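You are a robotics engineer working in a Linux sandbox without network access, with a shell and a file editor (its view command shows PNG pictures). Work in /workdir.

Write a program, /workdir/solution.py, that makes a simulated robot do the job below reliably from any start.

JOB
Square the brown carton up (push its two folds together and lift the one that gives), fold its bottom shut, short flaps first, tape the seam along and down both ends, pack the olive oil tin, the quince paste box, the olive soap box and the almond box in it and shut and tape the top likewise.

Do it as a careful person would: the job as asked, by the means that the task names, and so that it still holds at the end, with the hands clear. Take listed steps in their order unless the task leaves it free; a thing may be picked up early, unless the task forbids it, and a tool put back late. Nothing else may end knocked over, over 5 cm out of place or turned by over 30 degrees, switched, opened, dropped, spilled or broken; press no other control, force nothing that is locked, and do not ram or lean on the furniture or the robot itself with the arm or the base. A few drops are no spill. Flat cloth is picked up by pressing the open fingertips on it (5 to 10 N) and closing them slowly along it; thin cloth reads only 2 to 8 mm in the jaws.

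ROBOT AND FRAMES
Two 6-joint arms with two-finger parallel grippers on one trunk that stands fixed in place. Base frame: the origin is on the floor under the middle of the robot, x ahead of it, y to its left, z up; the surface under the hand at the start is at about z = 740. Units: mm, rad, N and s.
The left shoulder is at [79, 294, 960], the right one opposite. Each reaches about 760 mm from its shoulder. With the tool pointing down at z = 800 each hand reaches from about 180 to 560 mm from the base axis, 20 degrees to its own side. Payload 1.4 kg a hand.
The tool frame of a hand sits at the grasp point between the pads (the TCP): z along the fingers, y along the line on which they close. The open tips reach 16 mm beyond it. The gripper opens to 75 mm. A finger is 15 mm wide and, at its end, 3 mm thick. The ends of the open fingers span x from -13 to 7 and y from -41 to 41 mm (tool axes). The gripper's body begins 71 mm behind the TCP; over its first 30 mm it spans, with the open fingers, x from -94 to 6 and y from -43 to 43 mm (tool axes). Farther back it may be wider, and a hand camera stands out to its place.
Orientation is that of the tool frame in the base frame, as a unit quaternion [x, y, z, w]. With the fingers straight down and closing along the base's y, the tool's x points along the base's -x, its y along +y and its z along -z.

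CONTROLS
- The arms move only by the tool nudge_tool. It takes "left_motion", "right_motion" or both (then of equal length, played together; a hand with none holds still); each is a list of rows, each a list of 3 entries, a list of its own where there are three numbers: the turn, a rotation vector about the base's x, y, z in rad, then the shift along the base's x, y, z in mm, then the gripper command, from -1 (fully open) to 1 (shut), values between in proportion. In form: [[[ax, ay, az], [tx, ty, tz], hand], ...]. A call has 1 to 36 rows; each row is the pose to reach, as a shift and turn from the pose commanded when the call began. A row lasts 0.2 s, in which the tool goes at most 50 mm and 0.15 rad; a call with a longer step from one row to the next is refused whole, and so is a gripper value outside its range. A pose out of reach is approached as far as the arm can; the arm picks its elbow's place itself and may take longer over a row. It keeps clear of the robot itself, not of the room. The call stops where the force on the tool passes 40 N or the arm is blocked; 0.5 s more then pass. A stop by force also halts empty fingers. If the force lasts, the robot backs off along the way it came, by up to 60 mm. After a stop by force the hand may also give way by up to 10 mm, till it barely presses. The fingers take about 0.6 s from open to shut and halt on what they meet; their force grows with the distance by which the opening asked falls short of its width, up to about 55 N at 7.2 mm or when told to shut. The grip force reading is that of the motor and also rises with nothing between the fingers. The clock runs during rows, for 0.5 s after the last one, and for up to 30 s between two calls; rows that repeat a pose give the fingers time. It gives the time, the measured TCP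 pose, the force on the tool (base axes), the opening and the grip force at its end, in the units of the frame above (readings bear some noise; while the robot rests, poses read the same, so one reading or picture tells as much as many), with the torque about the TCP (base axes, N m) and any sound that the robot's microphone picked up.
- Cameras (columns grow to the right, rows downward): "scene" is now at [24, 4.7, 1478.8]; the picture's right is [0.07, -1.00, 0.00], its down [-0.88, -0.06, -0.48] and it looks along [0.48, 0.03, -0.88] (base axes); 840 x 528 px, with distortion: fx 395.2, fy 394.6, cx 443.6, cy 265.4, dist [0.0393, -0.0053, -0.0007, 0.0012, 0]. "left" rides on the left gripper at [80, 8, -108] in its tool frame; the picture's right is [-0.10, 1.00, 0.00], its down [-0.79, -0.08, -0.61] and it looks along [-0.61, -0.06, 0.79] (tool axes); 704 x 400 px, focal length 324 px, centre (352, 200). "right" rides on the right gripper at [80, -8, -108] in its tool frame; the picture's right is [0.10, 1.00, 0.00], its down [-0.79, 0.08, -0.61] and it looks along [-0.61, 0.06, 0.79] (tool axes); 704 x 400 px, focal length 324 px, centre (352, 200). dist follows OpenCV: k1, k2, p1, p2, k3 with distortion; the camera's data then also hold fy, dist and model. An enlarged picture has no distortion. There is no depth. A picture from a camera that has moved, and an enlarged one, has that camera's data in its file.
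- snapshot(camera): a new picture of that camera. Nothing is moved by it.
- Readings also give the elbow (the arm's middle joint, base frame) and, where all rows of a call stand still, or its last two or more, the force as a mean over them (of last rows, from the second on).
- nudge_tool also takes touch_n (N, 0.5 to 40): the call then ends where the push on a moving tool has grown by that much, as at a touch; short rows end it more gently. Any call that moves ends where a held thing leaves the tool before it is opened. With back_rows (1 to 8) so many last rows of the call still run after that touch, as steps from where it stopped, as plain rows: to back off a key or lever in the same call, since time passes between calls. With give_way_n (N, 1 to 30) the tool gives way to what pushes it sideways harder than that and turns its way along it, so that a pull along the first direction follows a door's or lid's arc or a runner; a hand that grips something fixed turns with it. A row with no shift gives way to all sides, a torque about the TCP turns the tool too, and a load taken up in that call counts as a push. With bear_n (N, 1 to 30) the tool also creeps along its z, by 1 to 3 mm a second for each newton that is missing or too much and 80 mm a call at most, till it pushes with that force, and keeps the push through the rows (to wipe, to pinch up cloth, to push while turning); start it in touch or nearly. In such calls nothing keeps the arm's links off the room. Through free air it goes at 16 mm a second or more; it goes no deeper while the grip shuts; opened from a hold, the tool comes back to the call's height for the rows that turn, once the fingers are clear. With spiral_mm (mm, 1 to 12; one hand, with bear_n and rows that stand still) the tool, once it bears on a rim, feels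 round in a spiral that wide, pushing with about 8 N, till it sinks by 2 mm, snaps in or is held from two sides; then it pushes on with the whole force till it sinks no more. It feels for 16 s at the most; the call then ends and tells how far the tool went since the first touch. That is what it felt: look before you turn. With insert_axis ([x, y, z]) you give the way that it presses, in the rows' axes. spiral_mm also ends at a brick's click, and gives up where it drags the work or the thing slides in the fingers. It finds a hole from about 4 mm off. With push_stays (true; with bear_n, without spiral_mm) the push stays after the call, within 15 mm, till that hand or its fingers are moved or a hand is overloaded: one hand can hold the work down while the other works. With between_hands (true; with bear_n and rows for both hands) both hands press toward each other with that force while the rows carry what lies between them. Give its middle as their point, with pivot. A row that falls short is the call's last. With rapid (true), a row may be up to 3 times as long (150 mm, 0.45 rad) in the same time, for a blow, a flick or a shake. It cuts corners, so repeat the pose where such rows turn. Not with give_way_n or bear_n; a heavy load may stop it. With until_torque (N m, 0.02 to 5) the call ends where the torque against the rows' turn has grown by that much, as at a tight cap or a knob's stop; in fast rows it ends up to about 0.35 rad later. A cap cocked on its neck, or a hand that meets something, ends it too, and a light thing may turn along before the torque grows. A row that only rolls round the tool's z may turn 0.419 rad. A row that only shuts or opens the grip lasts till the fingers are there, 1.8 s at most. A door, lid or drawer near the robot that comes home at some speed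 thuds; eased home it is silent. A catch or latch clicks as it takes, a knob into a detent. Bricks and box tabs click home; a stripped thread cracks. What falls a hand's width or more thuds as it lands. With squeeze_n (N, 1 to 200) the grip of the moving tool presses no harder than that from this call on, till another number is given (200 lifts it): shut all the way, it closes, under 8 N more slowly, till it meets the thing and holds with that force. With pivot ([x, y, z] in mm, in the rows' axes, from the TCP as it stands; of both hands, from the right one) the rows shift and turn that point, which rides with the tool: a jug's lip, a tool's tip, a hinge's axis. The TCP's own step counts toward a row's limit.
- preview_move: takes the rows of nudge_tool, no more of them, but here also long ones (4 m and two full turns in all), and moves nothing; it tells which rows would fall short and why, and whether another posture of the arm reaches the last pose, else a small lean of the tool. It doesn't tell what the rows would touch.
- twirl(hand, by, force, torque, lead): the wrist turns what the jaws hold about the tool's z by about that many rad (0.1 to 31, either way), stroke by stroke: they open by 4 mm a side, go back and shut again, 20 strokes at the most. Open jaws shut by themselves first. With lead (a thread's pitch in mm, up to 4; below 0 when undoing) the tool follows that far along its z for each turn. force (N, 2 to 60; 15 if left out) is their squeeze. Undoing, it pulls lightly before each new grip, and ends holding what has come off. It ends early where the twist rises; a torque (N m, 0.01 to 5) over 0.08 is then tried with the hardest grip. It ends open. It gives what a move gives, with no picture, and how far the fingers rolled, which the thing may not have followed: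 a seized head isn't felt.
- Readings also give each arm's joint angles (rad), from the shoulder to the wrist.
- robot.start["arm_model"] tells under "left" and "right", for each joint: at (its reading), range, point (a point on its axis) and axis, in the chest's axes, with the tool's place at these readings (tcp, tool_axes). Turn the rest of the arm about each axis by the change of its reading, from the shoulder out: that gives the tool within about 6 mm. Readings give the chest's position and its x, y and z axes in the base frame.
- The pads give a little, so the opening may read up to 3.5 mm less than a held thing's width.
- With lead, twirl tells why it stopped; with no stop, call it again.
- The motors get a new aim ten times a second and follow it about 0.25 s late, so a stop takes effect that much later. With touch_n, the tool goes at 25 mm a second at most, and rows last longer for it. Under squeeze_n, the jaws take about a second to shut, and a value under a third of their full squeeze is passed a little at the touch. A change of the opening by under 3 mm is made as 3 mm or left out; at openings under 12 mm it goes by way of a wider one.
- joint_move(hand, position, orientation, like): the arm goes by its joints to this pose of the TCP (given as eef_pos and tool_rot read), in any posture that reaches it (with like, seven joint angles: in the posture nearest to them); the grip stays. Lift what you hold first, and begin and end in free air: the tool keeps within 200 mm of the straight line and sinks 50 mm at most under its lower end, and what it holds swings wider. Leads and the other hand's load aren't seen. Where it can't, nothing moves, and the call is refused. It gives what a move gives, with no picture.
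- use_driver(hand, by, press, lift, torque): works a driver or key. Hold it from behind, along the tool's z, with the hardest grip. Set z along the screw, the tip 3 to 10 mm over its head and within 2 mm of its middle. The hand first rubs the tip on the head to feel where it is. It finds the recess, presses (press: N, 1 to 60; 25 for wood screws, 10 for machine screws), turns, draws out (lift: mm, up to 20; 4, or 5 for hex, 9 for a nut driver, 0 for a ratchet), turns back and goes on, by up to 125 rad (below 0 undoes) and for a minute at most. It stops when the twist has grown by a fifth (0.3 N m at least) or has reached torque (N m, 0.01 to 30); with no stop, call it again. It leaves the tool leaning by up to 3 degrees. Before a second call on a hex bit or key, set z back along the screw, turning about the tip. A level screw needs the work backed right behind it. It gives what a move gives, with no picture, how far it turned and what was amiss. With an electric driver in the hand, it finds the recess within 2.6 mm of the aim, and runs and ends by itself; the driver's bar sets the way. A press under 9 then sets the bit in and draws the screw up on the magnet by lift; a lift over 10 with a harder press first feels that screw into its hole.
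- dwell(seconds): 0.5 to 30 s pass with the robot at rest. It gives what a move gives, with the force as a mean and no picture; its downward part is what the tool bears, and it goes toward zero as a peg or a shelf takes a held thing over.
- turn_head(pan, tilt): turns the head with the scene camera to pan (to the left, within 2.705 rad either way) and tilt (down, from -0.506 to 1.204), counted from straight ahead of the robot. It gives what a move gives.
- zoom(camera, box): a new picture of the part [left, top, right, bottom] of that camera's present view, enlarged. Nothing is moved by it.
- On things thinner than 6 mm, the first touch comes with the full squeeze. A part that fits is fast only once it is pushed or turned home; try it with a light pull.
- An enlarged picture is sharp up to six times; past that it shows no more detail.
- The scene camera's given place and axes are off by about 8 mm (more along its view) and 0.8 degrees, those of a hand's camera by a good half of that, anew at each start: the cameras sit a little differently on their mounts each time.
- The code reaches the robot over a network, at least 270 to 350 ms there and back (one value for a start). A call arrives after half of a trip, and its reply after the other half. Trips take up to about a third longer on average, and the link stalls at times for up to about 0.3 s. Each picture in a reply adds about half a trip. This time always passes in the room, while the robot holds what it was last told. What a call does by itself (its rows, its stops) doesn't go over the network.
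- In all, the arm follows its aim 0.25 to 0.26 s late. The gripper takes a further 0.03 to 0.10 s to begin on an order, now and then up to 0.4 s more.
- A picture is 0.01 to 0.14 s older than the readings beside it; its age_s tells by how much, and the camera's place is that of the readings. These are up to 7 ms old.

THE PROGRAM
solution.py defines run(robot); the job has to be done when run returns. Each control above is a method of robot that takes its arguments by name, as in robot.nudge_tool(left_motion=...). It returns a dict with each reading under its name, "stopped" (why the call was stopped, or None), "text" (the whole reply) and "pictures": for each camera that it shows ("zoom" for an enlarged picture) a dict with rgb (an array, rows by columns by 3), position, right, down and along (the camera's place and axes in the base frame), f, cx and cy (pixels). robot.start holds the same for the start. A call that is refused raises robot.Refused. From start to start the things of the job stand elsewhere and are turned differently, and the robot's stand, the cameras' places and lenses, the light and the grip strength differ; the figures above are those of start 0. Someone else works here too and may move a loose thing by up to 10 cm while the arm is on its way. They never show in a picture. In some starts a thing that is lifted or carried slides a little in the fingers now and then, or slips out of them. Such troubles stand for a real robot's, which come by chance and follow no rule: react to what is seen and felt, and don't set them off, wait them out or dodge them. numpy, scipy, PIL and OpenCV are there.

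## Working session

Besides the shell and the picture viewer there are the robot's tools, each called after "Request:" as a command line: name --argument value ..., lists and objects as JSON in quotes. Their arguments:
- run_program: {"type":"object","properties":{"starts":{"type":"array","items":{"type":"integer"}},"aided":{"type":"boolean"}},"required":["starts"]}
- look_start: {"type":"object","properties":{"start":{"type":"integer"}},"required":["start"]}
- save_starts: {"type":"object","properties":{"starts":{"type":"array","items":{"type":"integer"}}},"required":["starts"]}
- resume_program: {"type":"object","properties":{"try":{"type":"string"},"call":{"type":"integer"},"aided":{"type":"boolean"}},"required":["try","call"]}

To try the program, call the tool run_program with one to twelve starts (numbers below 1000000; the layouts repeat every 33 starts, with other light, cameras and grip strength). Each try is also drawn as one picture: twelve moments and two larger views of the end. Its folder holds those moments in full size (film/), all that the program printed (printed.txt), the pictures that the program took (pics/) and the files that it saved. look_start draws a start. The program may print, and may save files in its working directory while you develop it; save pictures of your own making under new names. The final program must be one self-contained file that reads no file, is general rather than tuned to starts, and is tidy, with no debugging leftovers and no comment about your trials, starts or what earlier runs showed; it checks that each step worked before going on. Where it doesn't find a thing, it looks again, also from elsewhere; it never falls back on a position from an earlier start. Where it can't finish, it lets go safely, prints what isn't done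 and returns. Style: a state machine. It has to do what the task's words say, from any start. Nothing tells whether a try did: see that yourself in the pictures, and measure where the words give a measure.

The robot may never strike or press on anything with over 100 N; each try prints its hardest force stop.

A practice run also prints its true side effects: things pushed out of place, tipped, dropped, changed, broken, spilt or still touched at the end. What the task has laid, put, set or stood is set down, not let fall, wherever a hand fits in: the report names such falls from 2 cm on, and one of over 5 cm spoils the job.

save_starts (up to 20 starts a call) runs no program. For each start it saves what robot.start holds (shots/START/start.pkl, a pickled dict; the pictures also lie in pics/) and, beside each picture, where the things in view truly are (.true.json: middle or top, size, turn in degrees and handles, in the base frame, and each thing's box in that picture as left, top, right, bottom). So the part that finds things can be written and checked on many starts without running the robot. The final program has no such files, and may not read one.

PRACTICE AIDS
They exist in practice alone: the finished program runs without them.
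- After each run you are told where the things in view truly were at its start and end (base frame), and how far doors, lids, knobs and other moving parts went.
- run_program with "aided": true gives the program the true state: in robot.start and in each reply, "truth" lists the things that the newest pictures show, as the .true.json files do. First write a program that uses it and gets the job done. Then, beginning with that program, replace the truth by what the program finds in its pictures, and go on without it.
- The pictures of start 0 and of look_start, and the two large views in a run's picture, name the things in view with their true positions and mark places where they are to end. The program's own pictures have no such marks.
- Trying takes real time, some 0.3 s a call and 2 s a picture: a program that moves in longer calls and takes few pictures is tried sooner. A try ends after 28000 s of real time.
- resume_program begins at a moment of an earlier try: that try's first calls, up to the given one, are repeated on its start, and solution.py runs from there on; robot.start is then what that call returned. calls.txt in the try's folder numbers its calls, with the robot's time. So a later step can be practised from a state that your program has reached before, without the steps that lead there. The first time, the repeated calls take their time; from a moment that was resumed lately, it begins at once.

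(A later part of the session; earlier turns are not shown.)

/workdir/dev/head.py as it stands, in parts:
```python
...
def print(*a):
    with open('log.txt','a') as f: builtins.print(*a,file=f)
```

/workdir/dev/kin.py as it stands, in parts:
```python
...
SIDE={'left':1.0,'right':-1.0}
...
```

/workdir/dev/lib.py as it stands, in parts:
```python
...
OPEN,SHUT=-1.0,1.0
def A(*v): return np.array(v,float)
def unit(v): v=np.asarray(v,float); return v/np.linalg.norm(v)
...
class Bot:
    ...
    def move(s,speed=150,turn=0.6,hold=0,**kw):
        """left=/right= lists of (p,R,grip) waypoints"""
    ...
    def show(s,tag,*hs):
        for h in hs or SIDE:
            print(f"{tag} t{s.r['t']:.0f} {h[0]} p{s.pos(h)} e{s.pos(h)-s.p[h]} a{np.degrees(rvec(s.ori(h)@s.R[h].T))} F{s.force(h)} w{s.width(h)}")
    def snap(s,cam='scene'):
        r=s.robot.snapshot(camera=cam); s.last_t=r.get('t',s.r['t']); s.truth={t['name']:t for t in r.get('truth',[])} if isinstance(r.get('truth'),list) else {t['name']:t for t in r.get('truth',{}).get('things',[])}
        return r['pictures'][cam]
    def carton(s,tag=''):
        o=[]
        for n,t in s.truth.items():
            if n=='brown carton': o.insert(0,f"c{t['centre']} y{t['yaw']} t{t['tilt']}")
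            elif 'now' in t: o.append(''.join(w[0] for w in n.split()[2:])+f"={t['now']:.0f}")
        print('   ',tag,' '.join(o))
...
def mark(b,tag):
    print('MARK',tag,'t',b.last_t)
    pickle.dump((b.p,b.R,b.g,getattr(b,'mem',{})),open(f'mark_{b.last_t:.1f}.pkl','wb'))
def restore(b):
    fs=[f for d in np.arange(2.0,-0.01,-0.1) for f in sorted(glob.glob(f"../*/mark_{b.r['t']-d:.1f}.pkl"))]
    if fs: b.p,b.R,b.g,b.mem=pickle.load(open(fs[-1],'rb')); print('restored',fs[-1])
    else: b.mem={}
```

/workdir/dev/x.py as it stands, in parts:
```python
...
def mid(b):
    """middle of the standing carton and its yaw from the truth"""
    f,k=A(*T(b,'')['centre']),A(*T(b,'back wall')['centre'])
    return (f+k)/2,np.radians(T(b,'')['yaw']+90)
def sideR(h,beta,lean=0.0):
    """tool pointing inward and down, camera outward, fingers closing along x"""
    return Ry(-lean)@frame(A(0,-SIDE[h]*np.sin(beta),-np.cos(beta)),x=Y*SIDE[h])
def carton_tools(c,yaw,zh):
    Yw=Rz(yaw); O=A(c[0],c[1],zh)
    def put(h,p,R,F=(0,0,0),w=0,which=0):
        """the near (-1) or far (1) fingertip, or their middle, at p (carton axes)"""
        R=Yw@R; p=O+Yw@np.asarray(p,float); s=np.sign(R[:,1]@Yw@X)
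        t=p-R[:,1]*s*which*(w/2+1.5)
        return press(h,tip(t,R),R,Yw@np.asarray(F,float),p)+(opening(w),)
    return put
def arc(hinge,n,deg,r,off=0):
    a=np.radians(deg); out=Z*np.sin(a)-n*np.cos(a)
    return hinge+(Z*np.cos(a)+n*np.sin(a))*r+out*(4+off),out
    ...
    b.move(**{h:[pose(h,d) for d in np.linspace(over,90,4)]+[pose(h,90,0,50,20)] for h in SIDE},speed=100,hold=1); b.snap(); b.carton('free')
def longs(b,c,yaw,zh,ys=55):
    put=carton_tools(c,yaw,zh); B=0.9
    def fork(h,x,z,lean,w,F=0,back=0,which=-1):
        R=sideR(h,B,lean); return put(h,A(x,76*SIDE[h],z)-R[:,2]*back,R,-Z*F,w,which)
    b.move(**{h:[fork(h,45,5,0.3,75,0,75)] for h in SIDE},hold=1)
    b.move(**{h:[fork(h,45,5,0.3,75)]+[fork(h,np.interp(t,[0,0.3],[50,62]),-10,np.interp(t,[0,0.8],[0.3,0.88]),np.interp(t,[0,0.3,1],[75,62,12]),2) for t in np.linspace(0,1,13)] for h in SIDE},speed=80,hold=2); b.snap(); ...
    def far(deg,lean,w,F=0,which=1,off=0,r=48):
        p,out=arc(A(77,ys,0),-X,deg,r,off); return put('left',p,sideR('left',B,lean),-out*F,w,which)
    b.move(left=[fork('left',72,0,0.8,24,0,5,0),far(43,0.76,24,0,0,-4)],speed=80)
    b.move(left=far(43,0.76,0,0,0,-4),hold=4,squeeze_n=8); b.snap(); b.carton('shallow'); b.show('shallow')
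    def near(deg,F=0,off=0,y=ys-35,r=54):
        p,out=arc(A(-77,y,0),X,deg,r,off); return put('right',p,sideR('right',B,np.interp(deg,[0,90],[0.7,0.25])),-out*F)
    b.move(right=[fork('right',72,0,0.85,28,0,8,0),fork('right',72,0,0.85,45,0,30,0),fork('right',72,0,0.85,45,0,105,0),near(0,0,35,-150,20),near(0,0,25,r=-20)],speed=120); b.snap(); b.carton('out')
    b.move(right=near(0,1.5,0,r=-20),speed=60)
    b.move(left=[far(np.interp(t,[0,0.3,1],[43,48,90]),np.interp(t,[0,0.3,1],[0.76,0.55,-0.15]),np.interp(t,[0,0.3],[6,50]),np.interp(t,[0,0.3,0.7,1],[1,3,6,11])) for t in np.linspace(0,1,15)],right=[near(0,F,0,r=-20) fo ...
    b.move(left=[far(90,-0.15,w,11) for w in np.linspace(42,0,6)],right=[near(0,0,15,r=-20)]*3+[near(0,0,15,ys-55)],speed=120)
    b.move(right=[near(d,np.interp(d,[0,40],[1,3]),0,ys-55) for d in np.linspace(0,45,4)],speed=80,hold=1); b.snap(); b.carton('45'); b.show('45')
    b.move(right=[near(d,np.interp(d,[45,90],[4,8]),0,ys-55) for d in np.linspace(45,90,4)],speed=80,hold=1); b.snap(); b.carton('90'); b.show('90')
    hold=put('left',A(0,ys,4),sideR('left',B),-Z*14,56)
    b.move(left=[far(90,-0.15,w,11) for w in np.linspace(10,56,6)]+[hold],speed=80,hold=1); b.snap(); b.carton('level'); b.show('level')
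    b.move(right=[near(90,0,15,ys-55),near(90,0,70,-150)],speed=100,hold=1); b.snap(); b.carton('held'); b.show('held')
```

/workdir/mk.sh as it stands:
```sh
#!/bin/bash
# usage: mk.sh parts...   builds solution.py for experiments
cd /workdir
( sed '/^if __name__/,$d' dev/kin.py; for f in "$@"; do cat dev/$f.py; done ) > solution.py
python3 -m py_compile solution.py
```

```bash
cd /workdir; ./lg; ./cm 8 4 280 50 560 290 1.2
```

```text
/workdir/runs/037_start24
restored ../033_start24/mark_126.1.pkl
[448.5 -44.  866. ] -0.03490658503988659
    pinch c[374.0, -38.0, 866.0] y-91.0 t90 rbf=98 lbf=96 rw=88 bbf=44 lw=88 bw=92 rtf=0 ltf=0 fbf=0 btf=0 ftf=1
pinch t133 l p[518.   40.6 934.1] e[15.1 -6.2 34.2] a[-2.9 -4.3 -0.9] F[2.7 0.5 4.1] w10.6
pinch t133 r p[ 515.3 -133.2  931.5] e[18.6  4.3 29.3] a[ 1.7 -4.9  1.4] F[3.8 0.6 1.7] w11.9
    shallow c[370.0, -38.0, 868.0] y-91.0 t90 lbf=85 rbf=96 bbf=42 rw=88 lw=88 bw=92 fbf=0 rtf=0 btf=-1 ltf=0
shallow t139 l p[493.2  24.2 960.7] e[5.  2.  1.9] a[-0.2 -0.1  0.4] F[ 0.6 -0.3 -0.7] w3.3
shallow t139 r p[ 513.3 -130.9  932.1] e[16.6  6.6 29.9] a[ 2.4 -4.3  1.7] F[ 2.2 -0.1  3. ] w11.9
    out c[355.0, -36.0, 866.0] y-95.0 t90 fbf=0 lbf=83 bbf=39 lw=88 bw=92 rbf=88 ftf=2 rw=88 ltf=0 rtf=0
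    far c[371.0, -35.0, 866.0] y-88.0 t90 lbf=80 fbf=0 bbf=30 lw=87 bw=93 rbf=88 ftf=0 rw=87 ltf=0 btf=-1
far t150 l p[487.4  29.6 942.2] e[ 52.7 -19.1  60.3] a[ -8.9 -16.3  -1.7] F[2.  1.  9.5] w51.5
far t150 r p[360.8 -32.1 907.9] e[-5.4  2.5  0.1] a[0.5 2.4 1.9] F[-4.1 -1.3  1.7] w0.0
    45 c[378.0, -43.0, 867.0] y-84.0 t91 fbf=10 bbf=4 lbf=86 bw=91 lw=89 rbf=72 rw=89 btf=15 ltf=0 ftf=1 rtf=0
45 t156 l p[518.7  35.8 930. ] e[ 51.1 -10.2  53.1] a[ -6.6 -14.3   0.1] F[3.4 1.  8.4] w8.2
45 t156 r p[380.8 -53.3 961.5] e[-25.5   9.5   3.1] a[2.4 6.1 4. ] F[-8.4 -1.9  2.1] w0.0
    90 c[385.0, -41.0, 866.0] y-84.0 t92 fbf=14 bbf=3 lbf=84 bw=92 rbf=73 lw=88 rw=88 ftf=-1 btf=19 ltf=0 rtf=0
90 t160 l p[528.6  36.7 929.1] e[61.  -9.3 52.2] a[ -6.6 -15.5   1.9] F[4.  0.  7.2] w3.6
90 t160 r p[390.1 -50.3 945. ] e[-6.2 26.  57.7] a[ 7.8 -2.   4.7] F[-11.7  -1.4  19.2] w0.0
    level c[373.0, -42.0, 866.0] y-80.0 t91 fbf=15 bbf=4 bw=92 lbf=107 rbf=73 lw=88 rw=88 btf=12 ftf=2 ltf=0 rtf=0
level t162 l p[527.8  46.9 923.5] e[105.5 -11.   59.2] a[ -6.8 -25.    1.2] F[15.5 -0.9  6.5] w55.8
level t162 r p[378.4 -49.7 945.8] e[-17.9  26.6  58.5] a[8.5 0.6 5.7] F[-13.7  -3.9  21.9] w0.0
    held c[394.0, -79.0, 866.0] y-64.0 t90 lbf=117 bbf=16 lw=92 bw=88 fbf=2 rbf=74 ltf=0 btf=-0 rw=92 ftf=2
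held t166 l p[477.1  44.5 916. ] e[ 54.8 -13.4  51.7] a[ -6.8 -13.1   0.6] F[ 5.4  0.6 10.3] w56.8
held t166 r p[ 420.3 -204.3 1007.3] e[2.9 1.2 7.2] a[0.2 0.1 0. ] F[-0.8  0.5 -1. ] w0.0
MARK shut t 166.4
```

View /workdir/m.png

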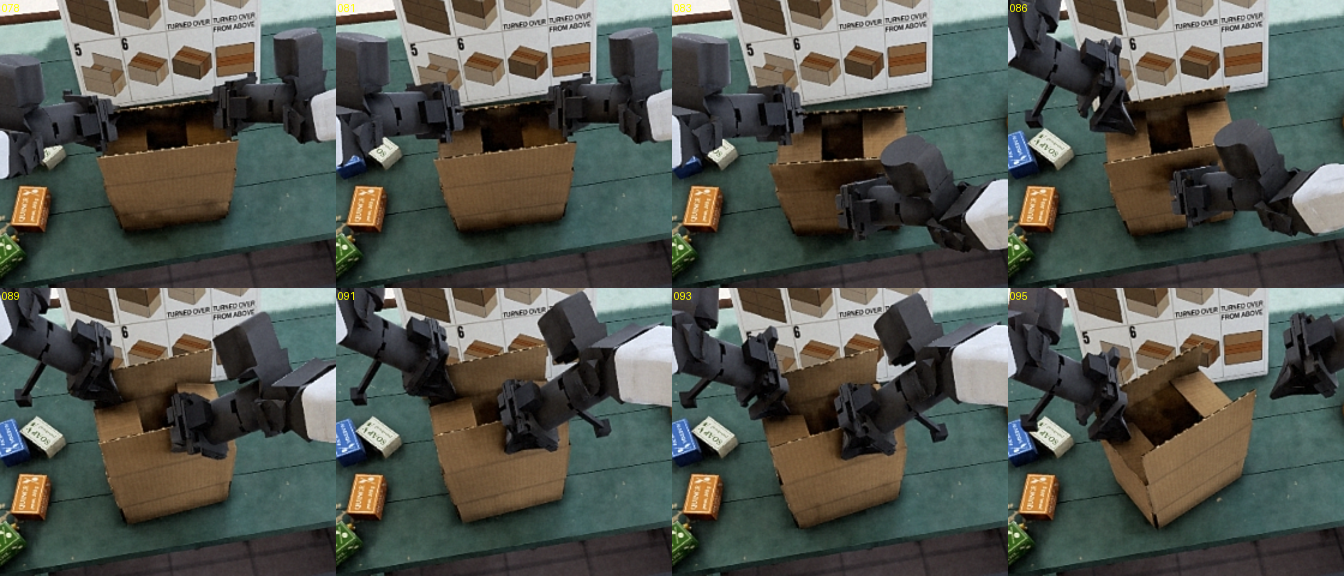

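```bash
cd /workdir; python3 - <<'E'
s=open('dev/x.py').read()
s=s[:s.index('def longs(')]
s+='''def longs(b,c,yaw,zh,ys=76):
    put=carton_tools(c,yaw,zh); B=0.88
    def fork(h,x,z,lean,w,F=0,back=0,which=-1):
        R=sideR(h,B,lean); return put(h,A(x,78*SIDE[h],z)-R[:,2]*back,R,-Z*F,w,which)
    b.move(**{h:[fork(h,45,5,0.3,75,0,75)] for h in SIDE},hold=1)
    b.move(**{h:[fork(h,45,5,0.3,75)]+[fork(h,np.interp(t,[0,0.25],[50,63]),np.interp(t,[0.5,1],[-10,-4]),np.interp(t,[0,0.6,1],[0.3,0.85,1.15]),np.interp(t,[0,0.25,0.75],[75,62,11]),2) for t in np.linspace(0,1,16)] for h in SIDE},speed=80,hold=2); b.snap(); b.carton('pinch'); b.show('pinch')
    def far(deg,lean,w,F=0,which=1,off=0,r=48):
        p,out=arc(A(77,ys,0),-X,deg,r,off); return put('left',p,sideR('left',B,lean),-unit(out+Z)*F,w,which)
    b.move(left=[far(60,1.05,22,0,1,5,18),far(60,0.9,36,0,1,5,38),far(60,0.75,46,1,1,3),far(60,0.75,46,4)],speed=60,hold=1); b.snap(); b.carton('shallow'); b.show('shallow')
    def near(deg,F=0,off=0,y=ys-60,r=54):
        p,out=arc(A(-77,y,0),X,deg,r,off); return put('right',p,sideR('right',B,np.interp(deg,[0,90],[0.7,0.25])),-out*F)
    b.move(right=[fork('right',55,-3,1.05,26,0,4),fork('right',45,-3,0.9,45,0,20),fork('right',45,-3,0.9,45,0,85)],speed=80); b.snap(); b.carton('out')
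    b.move(left=[far(np.interp(t,[0,1],[60,90]),np.interp(t,[0,1],[0.75,-0.15]),46,np.interp(t,[0,0.5,1],[5,8,11])) for t in np.linspace(0,1,10)],speed=80,hold=1); b.snap(); b.carton('far'); b.show('far')
    b.move(left=[far(90,-0.15,w,11) for w in np.linspace(40,0,6)])
    b.move(right=[near(0,0,35,-170),near(0,0,25)],speed=140)
    b.move(right=[near(d,np.interp(d,[0,40],[2,4])) for d in np.linspace(0,45,4)],speed=80,hold=1); b.snap(); b.carton('45'); b.show('45')
    b.move(right=[near(d,np.interp(d,[45,90],[4,8])) for d in np.linspace(45,90,4)],speed=80,hold=1); b.snap(); b.carton('90'); b.show('90')
    hold=put('left',A(0,ys,4),sideR('left',B),-Z*14,56)
    b.move(left=[far(90,-0.15,w,11) for w in np.linspace(10,56,6)]+[hold],speed=80,hold=1); b.snap(); b.carton('level'); b.show('level')
    b.move(right=[near(90,0,15),near(90,0,70,-150)],speed=100,hold=1); b.snap(); b.carton('held'); b.show('held')
'''
open('dev/x.py','w').write(s)
E
./mk.sh head lib x g e2; python3 dev/dry.py 033_start24/mark_126.1.pkl
```

```text
(no output)
```

Request:
resume_program --try "033_start24" --call 51 --aided true

```text
start 24: the program ran to its end; ended at 164 s after 20 calls; force stops 0; side effects: produce carton front top is still touched; produce carton front bottom is still touched; picture: runs/038_start24/film.png
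truly, at the start (base frame, mm): brown carton middle [476.0, -173.0, 742.0], turned -91.0 degrees; olive oil tin middle [433.0, 90.0, 759.0], turned -55.0 degrees; brown carton inside top [431.0, -172.0, 818.0], turned -91.0 degrees; quince paste box middle [453.0, 250.0, 756.0], turned -12.0 degrees; olive soap box middle [578.0, 66.0, 755.0], turned 79.0 degrees; almond box middle [581.0, 227.0, 759.0], turned -165.0 degrees; brown carton left bottom flap middle [391.0, -136.0, 748.0], turned to 0.0 degrees (shut 90.0, open 0.0); brown carton front bottom flap middle [387.0, -171.0, 742.0], turned to 0.0 degrees (shut 90.0, open 0.0); brown carton left wall middle [476.0, -137.0, 748.0], turned to 2.0 degrees (shut 90.0, open 0.0); brown carton back bottom flap middle [385.0, -321.0, 751.0], turned to 0.0 degrees (shut 90.0, open 0.0); brown carton back wall middle [474.0, -322.0, 751.0], turned to 178.0 degrees (shut 90.0, open 0.0); brown carton left top flap middle [561.0, -138.0, 748.0], turned to 0.0 degrees (shut 90.0, open 0.0); brown carton front top flap middle [565.0, -174.0, 742.0], turned to 0.0 degrees (shut 90.0, open 0.0); brown carton back top flap middle [563.0, -323.0, 751.0], turned to 0.0 degrees (shut 90.0, open 0.0); green tape gun middle [520.0, -512.0, 769.0], turned 15.0 degrees
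truly, at the end (base frame, mm): brown carton middle [286.0, 24.0, 911.0], turned -81.0 degrees; olive oil tin middle [346.0, 324.0, 759.0], turned -56.0 degrees; brown carton inside top [359.0, 34.0, 863.0], turned -81.0 degrees; quince paste box middle [453.0, 250.0, 756.0], turned -12.0 degrees; olive soap box middle [601.0, 222.0, 755.0], turned 41.0 degrees; almond box middle [595.0, 291.0, 759.0], turned -165.0 degrees; brown carton back bottom flap middle [430.0, 41.0, 819.0], turned to 9.4 degrees (shut 90.0, open 0.0); brown carton left bottom flap middle [353.0, 107.0, 864.0], turned to 84.7 degrees (shut 90.0, open 0.0); brown carton front bottom flap middle [368.0, 38.0, 938.0], turned to 20.9 degrees (shut 90.0, open 0.0); brown carton right bottom flap middle [379.0, -39.0, 868.0], turned to 79.6 degrees (shut 90.0, open 0.0); brown carton back wall middle [355.0, 28.0, 774.0], turned to 91.1 degrees (shut 90.0, open 0.0); brown carton left wall middle [304.0, 137.0, 840.0], turned to 88.9 degrees (shut 90.0, open 0.0); brown carton right wall middle [337.0, -84.0, 846.0], turned to 88.9 degrees (shut 90.0, open 0.0); brown carton left top flap middle [229.0, 124.0, 802.0], turned to 1.2 degrees (shut 90.0, open 0.0); brown carton front top flap middle [208.0, 12.0, 870.0], turned to 3.1 degrees (shut 90.0, open 0.0); brown carton right top flap middle [262.0, -97.0, 808.0], turned to -1.0 degrees (shut 90.0, open 0.0)
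truly, parts that move: brown carton left bottom flap turns from 90 (shut) to 0 (open) degrees: 0 at the start, 0 to 122.5 on the way, 84.7 at the end; brown carton front bottom flap turns from 90 (shut) to 0 (open) degrees: 0 at the start, 0 to 41.9 on the way, 20.9 at the end; brown carton left wall turns from 90 (shut) to 0 (open) degrees: 2 at the start, 2 to 89.3 on the way, 88.9 at the end; brown carton back bottom flap turns from 90 (shut) to 0 (open) degrees: 0 at the start, 0 to 56.7 on the way, 9.4 at the end; brown carton back wall turns from 90 (shut) to 0 (open) degrees: 178 at the start, 90.7 to 178 on the way, 91.1 at the end; brown carton left top flap turns from 90 (shut) to 0 (open) degrees: 0 at the start, 0 to 2.8 on the way, 1.2 at the end; brown carton front top flap turns from 90 (shut) to 0 (open) degrees: 0 at the start, 0 to 3.1 on the way, 3.1 at the end; brown carton back top flap turns from 90 (shut) to 0 (open) degrees: 0 at the start, -1.5 to 12 on the way, 1.4 at the end
```

```bash
cd /workdir; ./lg; ./cm 8 4 280 50 560 290 1.2
```

```text
/workdir/runs/038_start24
restored ../033_start24/mark_126.1.pkl
[448.5 -44.  866. ] -0.03490658503988659
    pinch c[371.0, -36.0, 866.0] y-92.0 t90 rbf=92 lbf=92 rw=88 lw=88 bbf=57 bw=92 rtf=0 ltf=0 fbf=0 btf=-1 ftf=3
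pinch t134 l p[511.   42.9 936.1] e[ 9.5 -5.  34. ] a[-2.6 -3.8 -0.9] F[0.8 0.5 4. ] w10.9
pinch t134 r p[ 506.4 -134.9  932.5] e[11.4  3.6 28.1] a[ 1.4 -3.6  1. ] F[ 0.9 -0.1  3.1] w10.6
    shallow c[352.0, -53.0, 866.0] y-83.0 t90 rbf=91 lbf=110 rw=87 lw=87 bbf=56 bw=93 rtf=0 fbf=0 ltf=0 btf=-1 ftf=2
shallow t138 l p[470.9  45.8 941.2] e[29.3 -7.  43.9] a[-3.  -9.1  0.1] F[3.9 0.  4.1] w46.2
shallow t138 r p[ 502.9 -129.9  932.7] e[ 7.9  8.6 28.3] a[ 2.1 -3.3  2.5] F[-0.7 -0.5  3.7] w11.2
    out c[325.0, -47.0, 868.0] y-92.0 t90 lbf=116 lw=87 bbf=28 rbf=88 bw=93 rw=87 ltf=0 fbf=0 btf=-2 rtf=0 ftf=2
    far c[312.0, -32.0, 877.0] y-86.0 t94 lbf=122 lw=87 bbf=20 bw=93 rbf=88 rw=87 ltf=0 btf=1 fbf=0 rtf=0
far t145 l p[443.3  59.9 907.7] e[ 4.1 -8.1 23.1] a[-4.3 -1.6 -0.5] F[-3.8  0.5  3.9] w46.2
far t145 r p[ 459.6 -199.3  979. ] e[7.  0.8 6.7] a[0.3 0.3 0.3] F[ 2.  -0.2 -0.8] w45.2
    45 c[347.0, 17.0, 905.0] y-85.0 t109 rbf=83 lbf=109 rw=88 lw=88 bbf=7 bw=92 fbf=40 ltf=2 btf=12 rtf=-4
45 t154 l p[498.3 105.7 901.2] e[28.8 39.9 21.4] a[-2.8 -1.2  6.2] F[ 4.4 17.7  4. ] w3.6
45 t154 r p[401.3 -92.9 966.7] e[ -6.8 -43.3  11.1] a[-5.2  3.4 -6.7] F[-17.1 -21.4  15.6] w0.0
    90 c[348.0, 18.0, 905.0] y-86.0 t110 rbf=85 rw=88 lbf=109 lw=88 bbf=8 bw=92 fbf=42 rtf=-4 ltf=2 btf=12
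90 t157 l p[499.6 105.7 901.2] e[30.1 39.9 21.4] a[-2.7 -1.6  6.2] F[ 4.3 17.3  5.6] w4.0
90 t157 r p[414.5 -92.  943.8] e[ 18.2 -30.7  57.5] a[-0.7 -4.7 -4.9] F[-13.7 -22.   24.2] w0.0
    level c[345.0, 19.0, 905.0] y-83.0 t110 rbf=85 rw=88 bbf=6 lbf=115 bw=92 lw=88 fbf=34 rtf=-8 ltf=3 btf=12
level t160 l p[509.4 113.  908.4] e[85.  36.1 40.3] a[  0.6 -17.8   5. ] F[11.5 12.8  8.7] w55.1
level t160 r p[421.4 -88.8 940.5] e[ 25.1 -27.5  54.2] a[-0.  -5.1 -5. ] F[ -7.9 -21.1  21.4] w0.0
    held c[286.0, 24.0, 911.0] y-81.0 t153 bbf=9 lbf=85 fbf=21 rbf=80 bw=91 lw=89 rw=89 btf=1 ltf=1 ftf=3
held t164 l p[440.8  74.3 876.6] e[16.4 -2.6  8.5] a[-0.6 -4.1 -0.7] F[ 1.4 -1.   0.5] w55.4
held t164 r p[ 419.5 -203.9 1005.8] e[2.2 1.4 5.4] a[0.3 0.5 0. ] F[-2.2  0.4 -0.7] w0.0
MARK shut t 163.8
```

View /workdir/m.png

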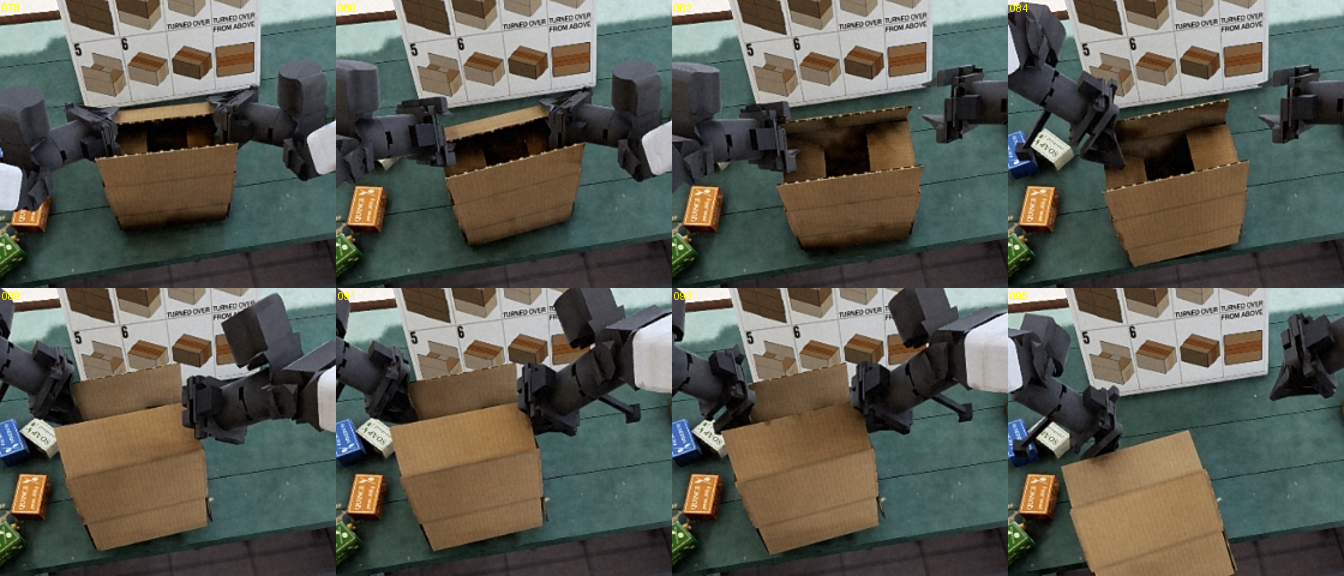

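```bash
cd /workdir; python3 - <<'E'
s=open('dev/x.py').read()
s=s[:s.index('def longs(')]
s+='''def crease(b,c,yaw,zh):
    put=carton_tools(c,yaw,zh); B=0.88
    def fork(h,x,z,lean,w,F=0,back=0,which=-1,y=80):
        R=sideR(h,B,lean); return put(h,A(x,y*SIDE[h],z)-R[:,2]*back,R,-Z*F,w,which)
    b.move(**{h:[fork(h,45,5,0.3,75,0,75)] for h in SIDE},hold=1)
    b.move(**{h:[fork(h,45,5,0.3,75)]+[fork(h,np.interp(t,[0,0.25],[50,63]),np.interp(t,[0.5,1],[-10,-4]),np.interp(t,[0,0.6,1],[0.3,0.85,1.2]),np.interp(t,[0,0.25,0.75],[75,62,10]),2) for t in np.linspace(0,1,16)] for h in SIDE},speed=80,hold=2); b.snap(); b.carton('pinch'); b.show('pinch')
def longs(b,c,yaw,zh,ys=45):
    put=carton_tools(c,yaw,zh); B=0.88
    def leave(h):
        return [put(h,A(68,y*SIDE[h],z),sideR(h,B,1.12),(0,0,0),w) for y,z,w in ((82,9,20),(90,11,22),(150,14,22))]
    def far(deg,w,F=0,off=0,dy=0):
        p,out=arc(A(77,ys+dy,0),-X,deg,50,off); return put('left',p,sideR('left',B,np.interp(deg,[60,90],[0.2,-0.12])),-Z*F,w,1)
    b.move(left=leave('left')+[far(60,0,45,100),far(60,0,0,30)],speed=100,hold=1); b.snap(); b.carton('over')
    b.move(left=far(62,0,5),speed=60,hold=1); b.snap(); b.carton('hop'); b.show('hop')
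    b.move(right=leave('right'),left=[far(62,0,5),far(64,0,6),far(70,0,7)],speed=60); b.snap(); b.carton('out')
    b.move(left=[far(80,0,9),far(90,0,11)],speed=60,hold=1); b.snap(); b.carton('far'); b.show('far')
    def near(deg,F=0,off=0,y=ys-60,r=54):
        p,out=arc(A(-77,y,0),X,deg,r,off); return put('right',p,sideR('right',B,np.interp(deg,[0,90],[0.7,0.25])),-out*F)
    b.move(right=[near(0,0,35,-170),near(0,0,25)],speed=140)
    b.move(right=[near(d,np.interp(d,[0,40],[2,4])) for d in np.linspace(0,45,4)],speed=80,hold=1); b.snap(); b.carton('45'); b.show('45')
    b.move(right=[near(d,np.interp(d,[45,90],[4,8])) for d in np.linspace(45,90,4)],speed=80,hold=1); b.snap(); b.carton('90'); b.show('90')
    hold=put('left',A(0,ys,4),sideR('left',B),-Z*14,54)
    b.move(left=[far(90,w,11) for w in np.linspace(10,54,6)]+[hold],speed=80,hold=1); b.snap(); b.carton('level'); b.show('level')
    b.move(right=[near(90,0,15),near(90,0,70,-150)],speed=100,hold=1); b.snap(); b.carton('held'); b.show('held')
'''
s=s.replace("def far(deg,w,F=0,off=0,dy=0):","def far(deg,w,F=0,off=0,dy=0):").replace("far(60,0,45,100)","far(60,0,0,45,100)")
open('dev/x.py','w').write(s)
E
cat > dev/e2.py <<'E'
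def run(robot):
    b=Bot(robot); restore(b); b.snap()
    c,yaw=mid(b); print(c,yaw)
    crease(b,c,yaw,916.5); mark(b,'crease')
    longs(b,c,yaw,916.5); mark(b,'shut')
E
./mk.sh head lib x g e2; python3 dev/dry.py 033_start24/mark_126.1.pkl
```

```text
(no output)
```

Request:
resume_program --try "033_start24" --call 51 --aided true

```text
start 24: the program ran to its end; ended at 170 s after 21 calls; force stops 0; side effects: produce carton back bottom is still touched; picture: runs/039_start24/film.png
truly, at the start (base frame, mm): brown carton middle [476.0, -173.0, 742.0], turned -91.0 degrees; olive oil tin middle [433.0, 90.0, 759.0], turned -55.0 degrees; brown carton inside top [431.0, -172.0, 818.0], turned -91.0 degrees; quince paste box middle [453.0, 250.0, 756.0], turned -12.0 degrees; olive soap box middle [578.0, 66.0, 755.0], turned 79.0 degrees; almond box middle [581.0, 227.0, 759.0], turned -165.0 degrees; brown carton left bottom flap middle [391.0, -136.0, 748.0], turned to 0.0 degrees (shut 90.0, open 0.0); brown carton front bottom flap middle [387.0, -171.0, 742.0], turned to 0.0 degrees (shut 90.0, open 0.0); brown carton left wall middle [476.0, -137.0, 748.0], turned to 2.0 degrees (shut 90.0, open 0.0); brown carton back bottom flap middle [385.0, -321.0, 751.0], turned to 0.0 degrees (shut 90.0, open 0.0); brown carton back wall middle [474.0, -322.0, 751.0], turned to 178.0 degrees (shut 90.0, open 0.0); brown carton left top flap middle [561.0, -138.0, 748.0], turned to 0.0 degrees (shut 90.0, open 0.0); brown carton front top flap middle [565.0, -174.0, 742.0], turned to 0.0 degrees (shut 90.0, open 0.0); brown carton back top flap middle [563.0, -323.0, 751.0], turned to 0.0 degrees (shut 90.0, open 0.0); green tape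 gun middle [520.0, -512.0, 769.0], turned 15.0 degrees
truly, at the end (base frame, mm): brown carton middle [270.0, -107.0, 920.0], turned -93.0 degrees; olive oil tin middle [346.0, 324.0, 759.0], turned -56.0 degrees; brown carton inside top [347.0, -110.0, 965.0], turned -93.0 degrees; quince paste box middle [453.0, 250.0, 756.0], turned -12.0 degrees; olive soap box middle [601.0, 222.0, 755.0], turned 41.0 degrees; almond box middle [595.0, 291.0, 759.0], turned -165.0 degrees; brown carton right bottom flap middle [343.0, -184.0, 978.0], turned to 74.5 degrees (shut 90.0, open 0.0); brown carton left top flap middle [354.0, 0.0, 834.0], turned to 0.9 degrees (shut 90.0, open 0.0); brown carton left wall middle [353.0, 2.0, 919.0], turned to 90.3 degrees (shut 90.0, open 0.0); brown carton back bottom flap middle [416.0, -112.0, 1009.0], turned to 11.6 degrees (shut 90.0, open 0.0); brown carton right wall middle [342.0, -222.0, 922.0], turned to 90.3 degrees (shut 90.0, open 0.0); brown carton back wall middle [424.0, -113.0, 921.0], turned to 89.7 degrees (shut 90.0, open 0.0); brown carton left bottom flap middle [351.0, -35.0, 974.0], turned to 78.4 degrees (shut 90.0, open 0.0); brown carton right top flap middle [342.0, -223.0, 837.0], turned to -0.5 degrees (shut 90.0, open 0.0); brown carton back top flap middle [426.0, -115.0, 832.0], turned to -1.4 degrees (shut 90.0, open 0.0); brown carton front bottom flap middle [270.0, -106.0, 1009.0], turned to -0.0 degrees (shut 90.0, open 0.0)
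truly, parts that move: brown carton left bottom flap turns from 90 (shut) to 0 (open) degrees: 0 at the start, 0 to 92 on the way, 78.4 at the end; brown carton front bottom flap turns from 90 (shut) to 0 (open) degrees: 0 at the start, 0 to 0.1 on the way, -0 at the end; brown carton left wall turns from 90 (shut) to 0 (open) degrees: 2 at the start, 2 to 91.5 on the way, 90.3 at the end; brown carton back bottom flap turns from 90 (shut) to 0 (open) degrees: 0 at the start, 0 to 59.9 on the way, 11.6 at the end; brown carton back wall turns from 90 (shut) to 0 (open) degrees: 178 at the start, 88.5 to 178 on the way, 89.7 at the end; brown carton left top flap turns from 90 (shut) to 0 (open) degrees: 0 at the start, 0 to 0.9 on the way, 0.9 at the end; brown carton front top flap turns from 90 (shut) to 0 (open) degrees: 0 at the start, -0.3 to 3.9 on the way, -0.3 at the end; brown carton back top flap turns from 90 (shut) to 0 (open) degrees: 0 at the start, -9.5 to 2.7 on the way, -1.4 at the end
```

```bash
cd /workdir; ./lg; ./cm 8 4 280 50 560 290 1.2
```

```text
/workdir/runs/039_start24
restored ../033_start24/mark_126.1.pkl
[448.5 -44.  866. ] -0.03490658503988659
    pinch c[372.0, -38.0, 866.0] y-92.0 t90 rbf=92 lbf=92 rw=88 lw=88 bbf=60 bw=92 ltf=0 rtf=0 fbf=0 btf=0 ftf=4
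pinch t134 l p[510.9  45.1 935.6] e[ 9.7 -4.6 34.5] a[-2.5 -3.9 -0.7] F[1.1 0.2 4.5] w10.2
pinch t134 r p[ 507.1 -136.8  932. ] e[12.5  3.5 28.5] a[ 1.1 -3.6  1. ] F[ 1.4 -0.1  2.7] w10.2
MARK crease t 134.0
    over c[391.0, 23.0, 902.0] y-112.0 t91 lbf=88 rbf=99 lw=92 rw=92 bbf=37 bw=88 ltf=0 rtf=0 fbf=0 btf=2
    hop c[389.0, 22.0, 902.0] y-110.0 t90 lbf=87 rbf=99 lw=90 rw=90 bbf=39 bw=90 ltf=0 rtf=0 fbf=0 btf=3
hop t142 l p[ 540.2   30.1 1007.1] e[70.6  5.8 83.9] a[ -7.3 -25.7  -6. ] F[ 2.7 12.8  7.8] w11.2
hop t142 r p[ 486.9 -131.1  918.7] e[-7.7  9.2 15.2] a[10.2  8.7  4.4] F[ -1.3 -10.2   6.1] w14.5
  >> ['stopped in row 10 (left hand): the arm was blocked; the comm']
    out c[375.0, -42.0, 895.0] y-102.0 t89 lbf=84 rbf=90 lw=87 bbf=30 rw=87 bw=93 ltf=0 rtf=0 fbf=0 btf=1
  >> ['stopped in row 15 (left hand): the arm was blocked; the comm']
    far c[383.0, -37.0, 892.0] y-106.0 t89 lbf=82 rbf=88 lw=88 bbf=22 rw=88 bw=92 ltf=0 rtf=0 fbf=0 btf=1
far t151 l p[550.4  -5.7 993.1] e[0. 0. 0.] a[0. 0. 0.] F[-2.   3.2 -0.3] w6.9
far t151 r p[ 492.1 -188.9  933.8] e[ 0.  -0.4  2.3] a[ 2.8  4.5 -1.8] F[ 1.6 -1.7  2.1] w16.5
  >> ['stopped in row 13 (left hand): the held thing left the tool;']
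    45 c[275.0, 31.0, 867.0] y-96.0 t84 rbf=85 rw=89 bbf=20 bw=91 rtf=-0 fbf=-0 btf=1 lbf=79 lw=89 ftf=-0
45 t158 l p[537.8  -0.5 985.7] e[-12.6   5.2  -7.4] a[0.6 7.4 3. ] F[-1.1  0.4 -0.3] w0.0
45 t158 r p[406.1 -78.2 959.6] e[-0.9  1.6  2.8] a[ 0.9 -0.5 -0. ] F[-2.3  0.3 -0.3] w3.0
    90 c[293.0, 30.0, 874.0] y-96.0 t93 rbf=84 rw=89 bbf=19 bw=91 rtf=-0 fbf=-0 btf=1 lbf=79 lw=89 ftf=-0
90 t161 l p[537.8  -0.5 985.7] e[-12.6   5.2  -7.4] a[0.6 7.4 3. ] F[-0.2  0.4  1. ] w0.0
90 t161 r p[433.1 -81.1 938. ] e[37.3  9.1 48.7] a[  4.1 -11.8  -0.2] F[-2.3 -3.5 11.3] w3.0
    level c[255.0, 15.0, 862.0] y-87.0 t89 bw=91 rbf=79 bbf=11 rw=89 btf=-10 lbf=78 lw=89 rtf=-0 fbf=-0 ltf=1
level t166 l p[449.4  43.4 884. ] e[27.8 -5.1 20.2] a[-4.  -2.3  5.8] F[ 9.5 -1.3  6.3] w53.8
level t166 r p[410.7 -72.6 936.4] e[14.9 17.6 47.1] a[ 6.2 -8.   4.4] F[-5.3 -4.7 14.6] w3.6
    held c[270.0, -107.0, 920.0] y-93.0 t89 rbf=74 ltf=1 lw=90 bbf=12 rw=90 bw=90 lbf=78 rtf=-0 btf=-1 fbf=-0
held t170 l p[417.   52.5 867.9] e[-4.6  4.   4.1] a[0.1 4.6 5.4] F[0.1 1.1 1.4] w54.5
held t170 r p[ 417.1 -209.5  994.9] e[-0.2 -4.2 -5.5] a[-1.5  0.  -0.3] F[-1.7  1.2 -1.6] w2.6
MARK shut t 169.8
```

View /workdir/m.png

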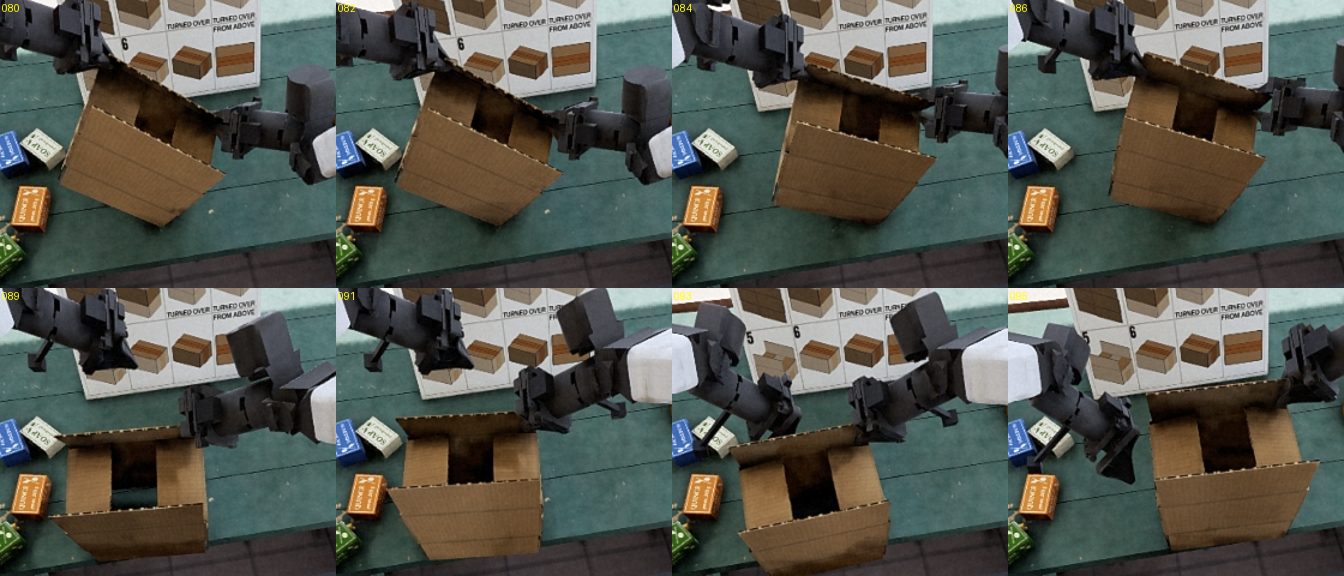

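```bash
cd /workdir; python3 - <<'E'
s=open('dev/x.py').read()
s=s[:s.index('def longs(')]
s+='''def longs(b,c,yaw,zh,ys=78):
    put=carton_tools(c,yaw,zh); B=0.88
    def grip(h,deg,r,beta,w,F=0,back=0):
        R=sideR(h,beta,np.radians(deg+2)); p,out=arc(A(77,ys*SIDE[h],0),-X,deg,r,-4); return put(h,p-R[:,2]*back,R,-Z*F,w)
    b.move(right=grip('right',59,10,B,0),hold=3,squeeze_n=12)
    b.move(left=[grip('left',59,10,B,18),grip('left',59,20,1.25,18),grip('left',59,46,1.25,18)],speed=60)
    b.move(left=(None,None,SHUT),hold=4,squeeze_n=12); b.snap(); b.carton('shallow'); b.show('shallow')
    b.move(right=[grip('right',59,12,B,24)]*2+[grip('right',56,20,1.1,30,0,10),grip('right',56,25,1.1,36,0,80)],speed=80,squeeze_n=200); b.snap(); b.carton('out')
    b.move(left=[grip('left',d,46,1.25,0,F) for d,F in ((62,3),(67,4),(72,5))],speed=60,hold=1); b.snap(); b.carton('72'); b.show('72','left')
    def far(deg,lean,w,F=0,beta=B):
        p,out=arc(A(77,ys,0),-X,deg,46); return put('left',p,sideR('left',beta,lean),-Z*F,w,1)
    b.move(left=[far(np.interp(t,[0,0.5,1],[72,74,90]),np.interp(t,[0,0.5,1],[1.25,0.4,-0.12]),np.interp(t,[0,0.45],[8,46]),np.interp(t,[0,0.5,1],[6,7,11]),np.interp(t,[0.3,0.8],[1.25,B])) for t in np.linspace(0,1,15)],speed=80,hold=1,squeeze_n=200); b.snap(); b.carton('far'); b.show('far','left')
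    b.move(left=[far(90,-0.12,w,11) for w in np.linspace(40,0,6)])
    def near(deg,F=0,off=0,y=ys-60,r=54):
        p,out=arc(A(-77,y,0),X,deg,r,off); return put('right',p,sideR('right',B,np.interp(deg,[0,90],[0.7,0.25])),-out*F)
    b.move(right=[near(0,0,35,-170),near(0,0,25)],speed=140)
    b.move(right=[near(d,np.interp(d,[0,40],[2,4])) for d in np.linspace(0,45,4)],speed=80,hold=1); b.snap(); b.carton('45')
    b.move(right=[near(d,np.interp(d,[45,90],[4,8])) for d in np.linspace(45,90,4)],speed=80,hold=1); b.snap(); b.carton('90'); b.show('90')
    hold=put('left',A(0,ys,4),sideR('left',B),-Z*14,60)
    b.move(left=[far(90,-0.12,w,11) for w in np.linspace(10,60,6)]+[hold],speed=80,hold=1)
    b.move(right=[near(90,0,15),near(90,0,70,-150)],speed=100,hold=1); b.snap(); b.carton('held'); b.show('held','left')
'''
open('dev/x.py','w').write(s)
E
cat > dev/e2.py <<'E'
def run(robot):
    b=Bot(robot); restore(b)
    c,yaw=A(448.5,-44),-0.035
    longs(b,c,yaw,916.5); mark(b,'shut')
E
./mk.sh head lib x g e2; python3 dev/dry.py 039_start24/mark_134.0.pkl; grep " 134.0" runs/039_start24/calls.txt
```

```text
54 134.0 s nudge_tool
```

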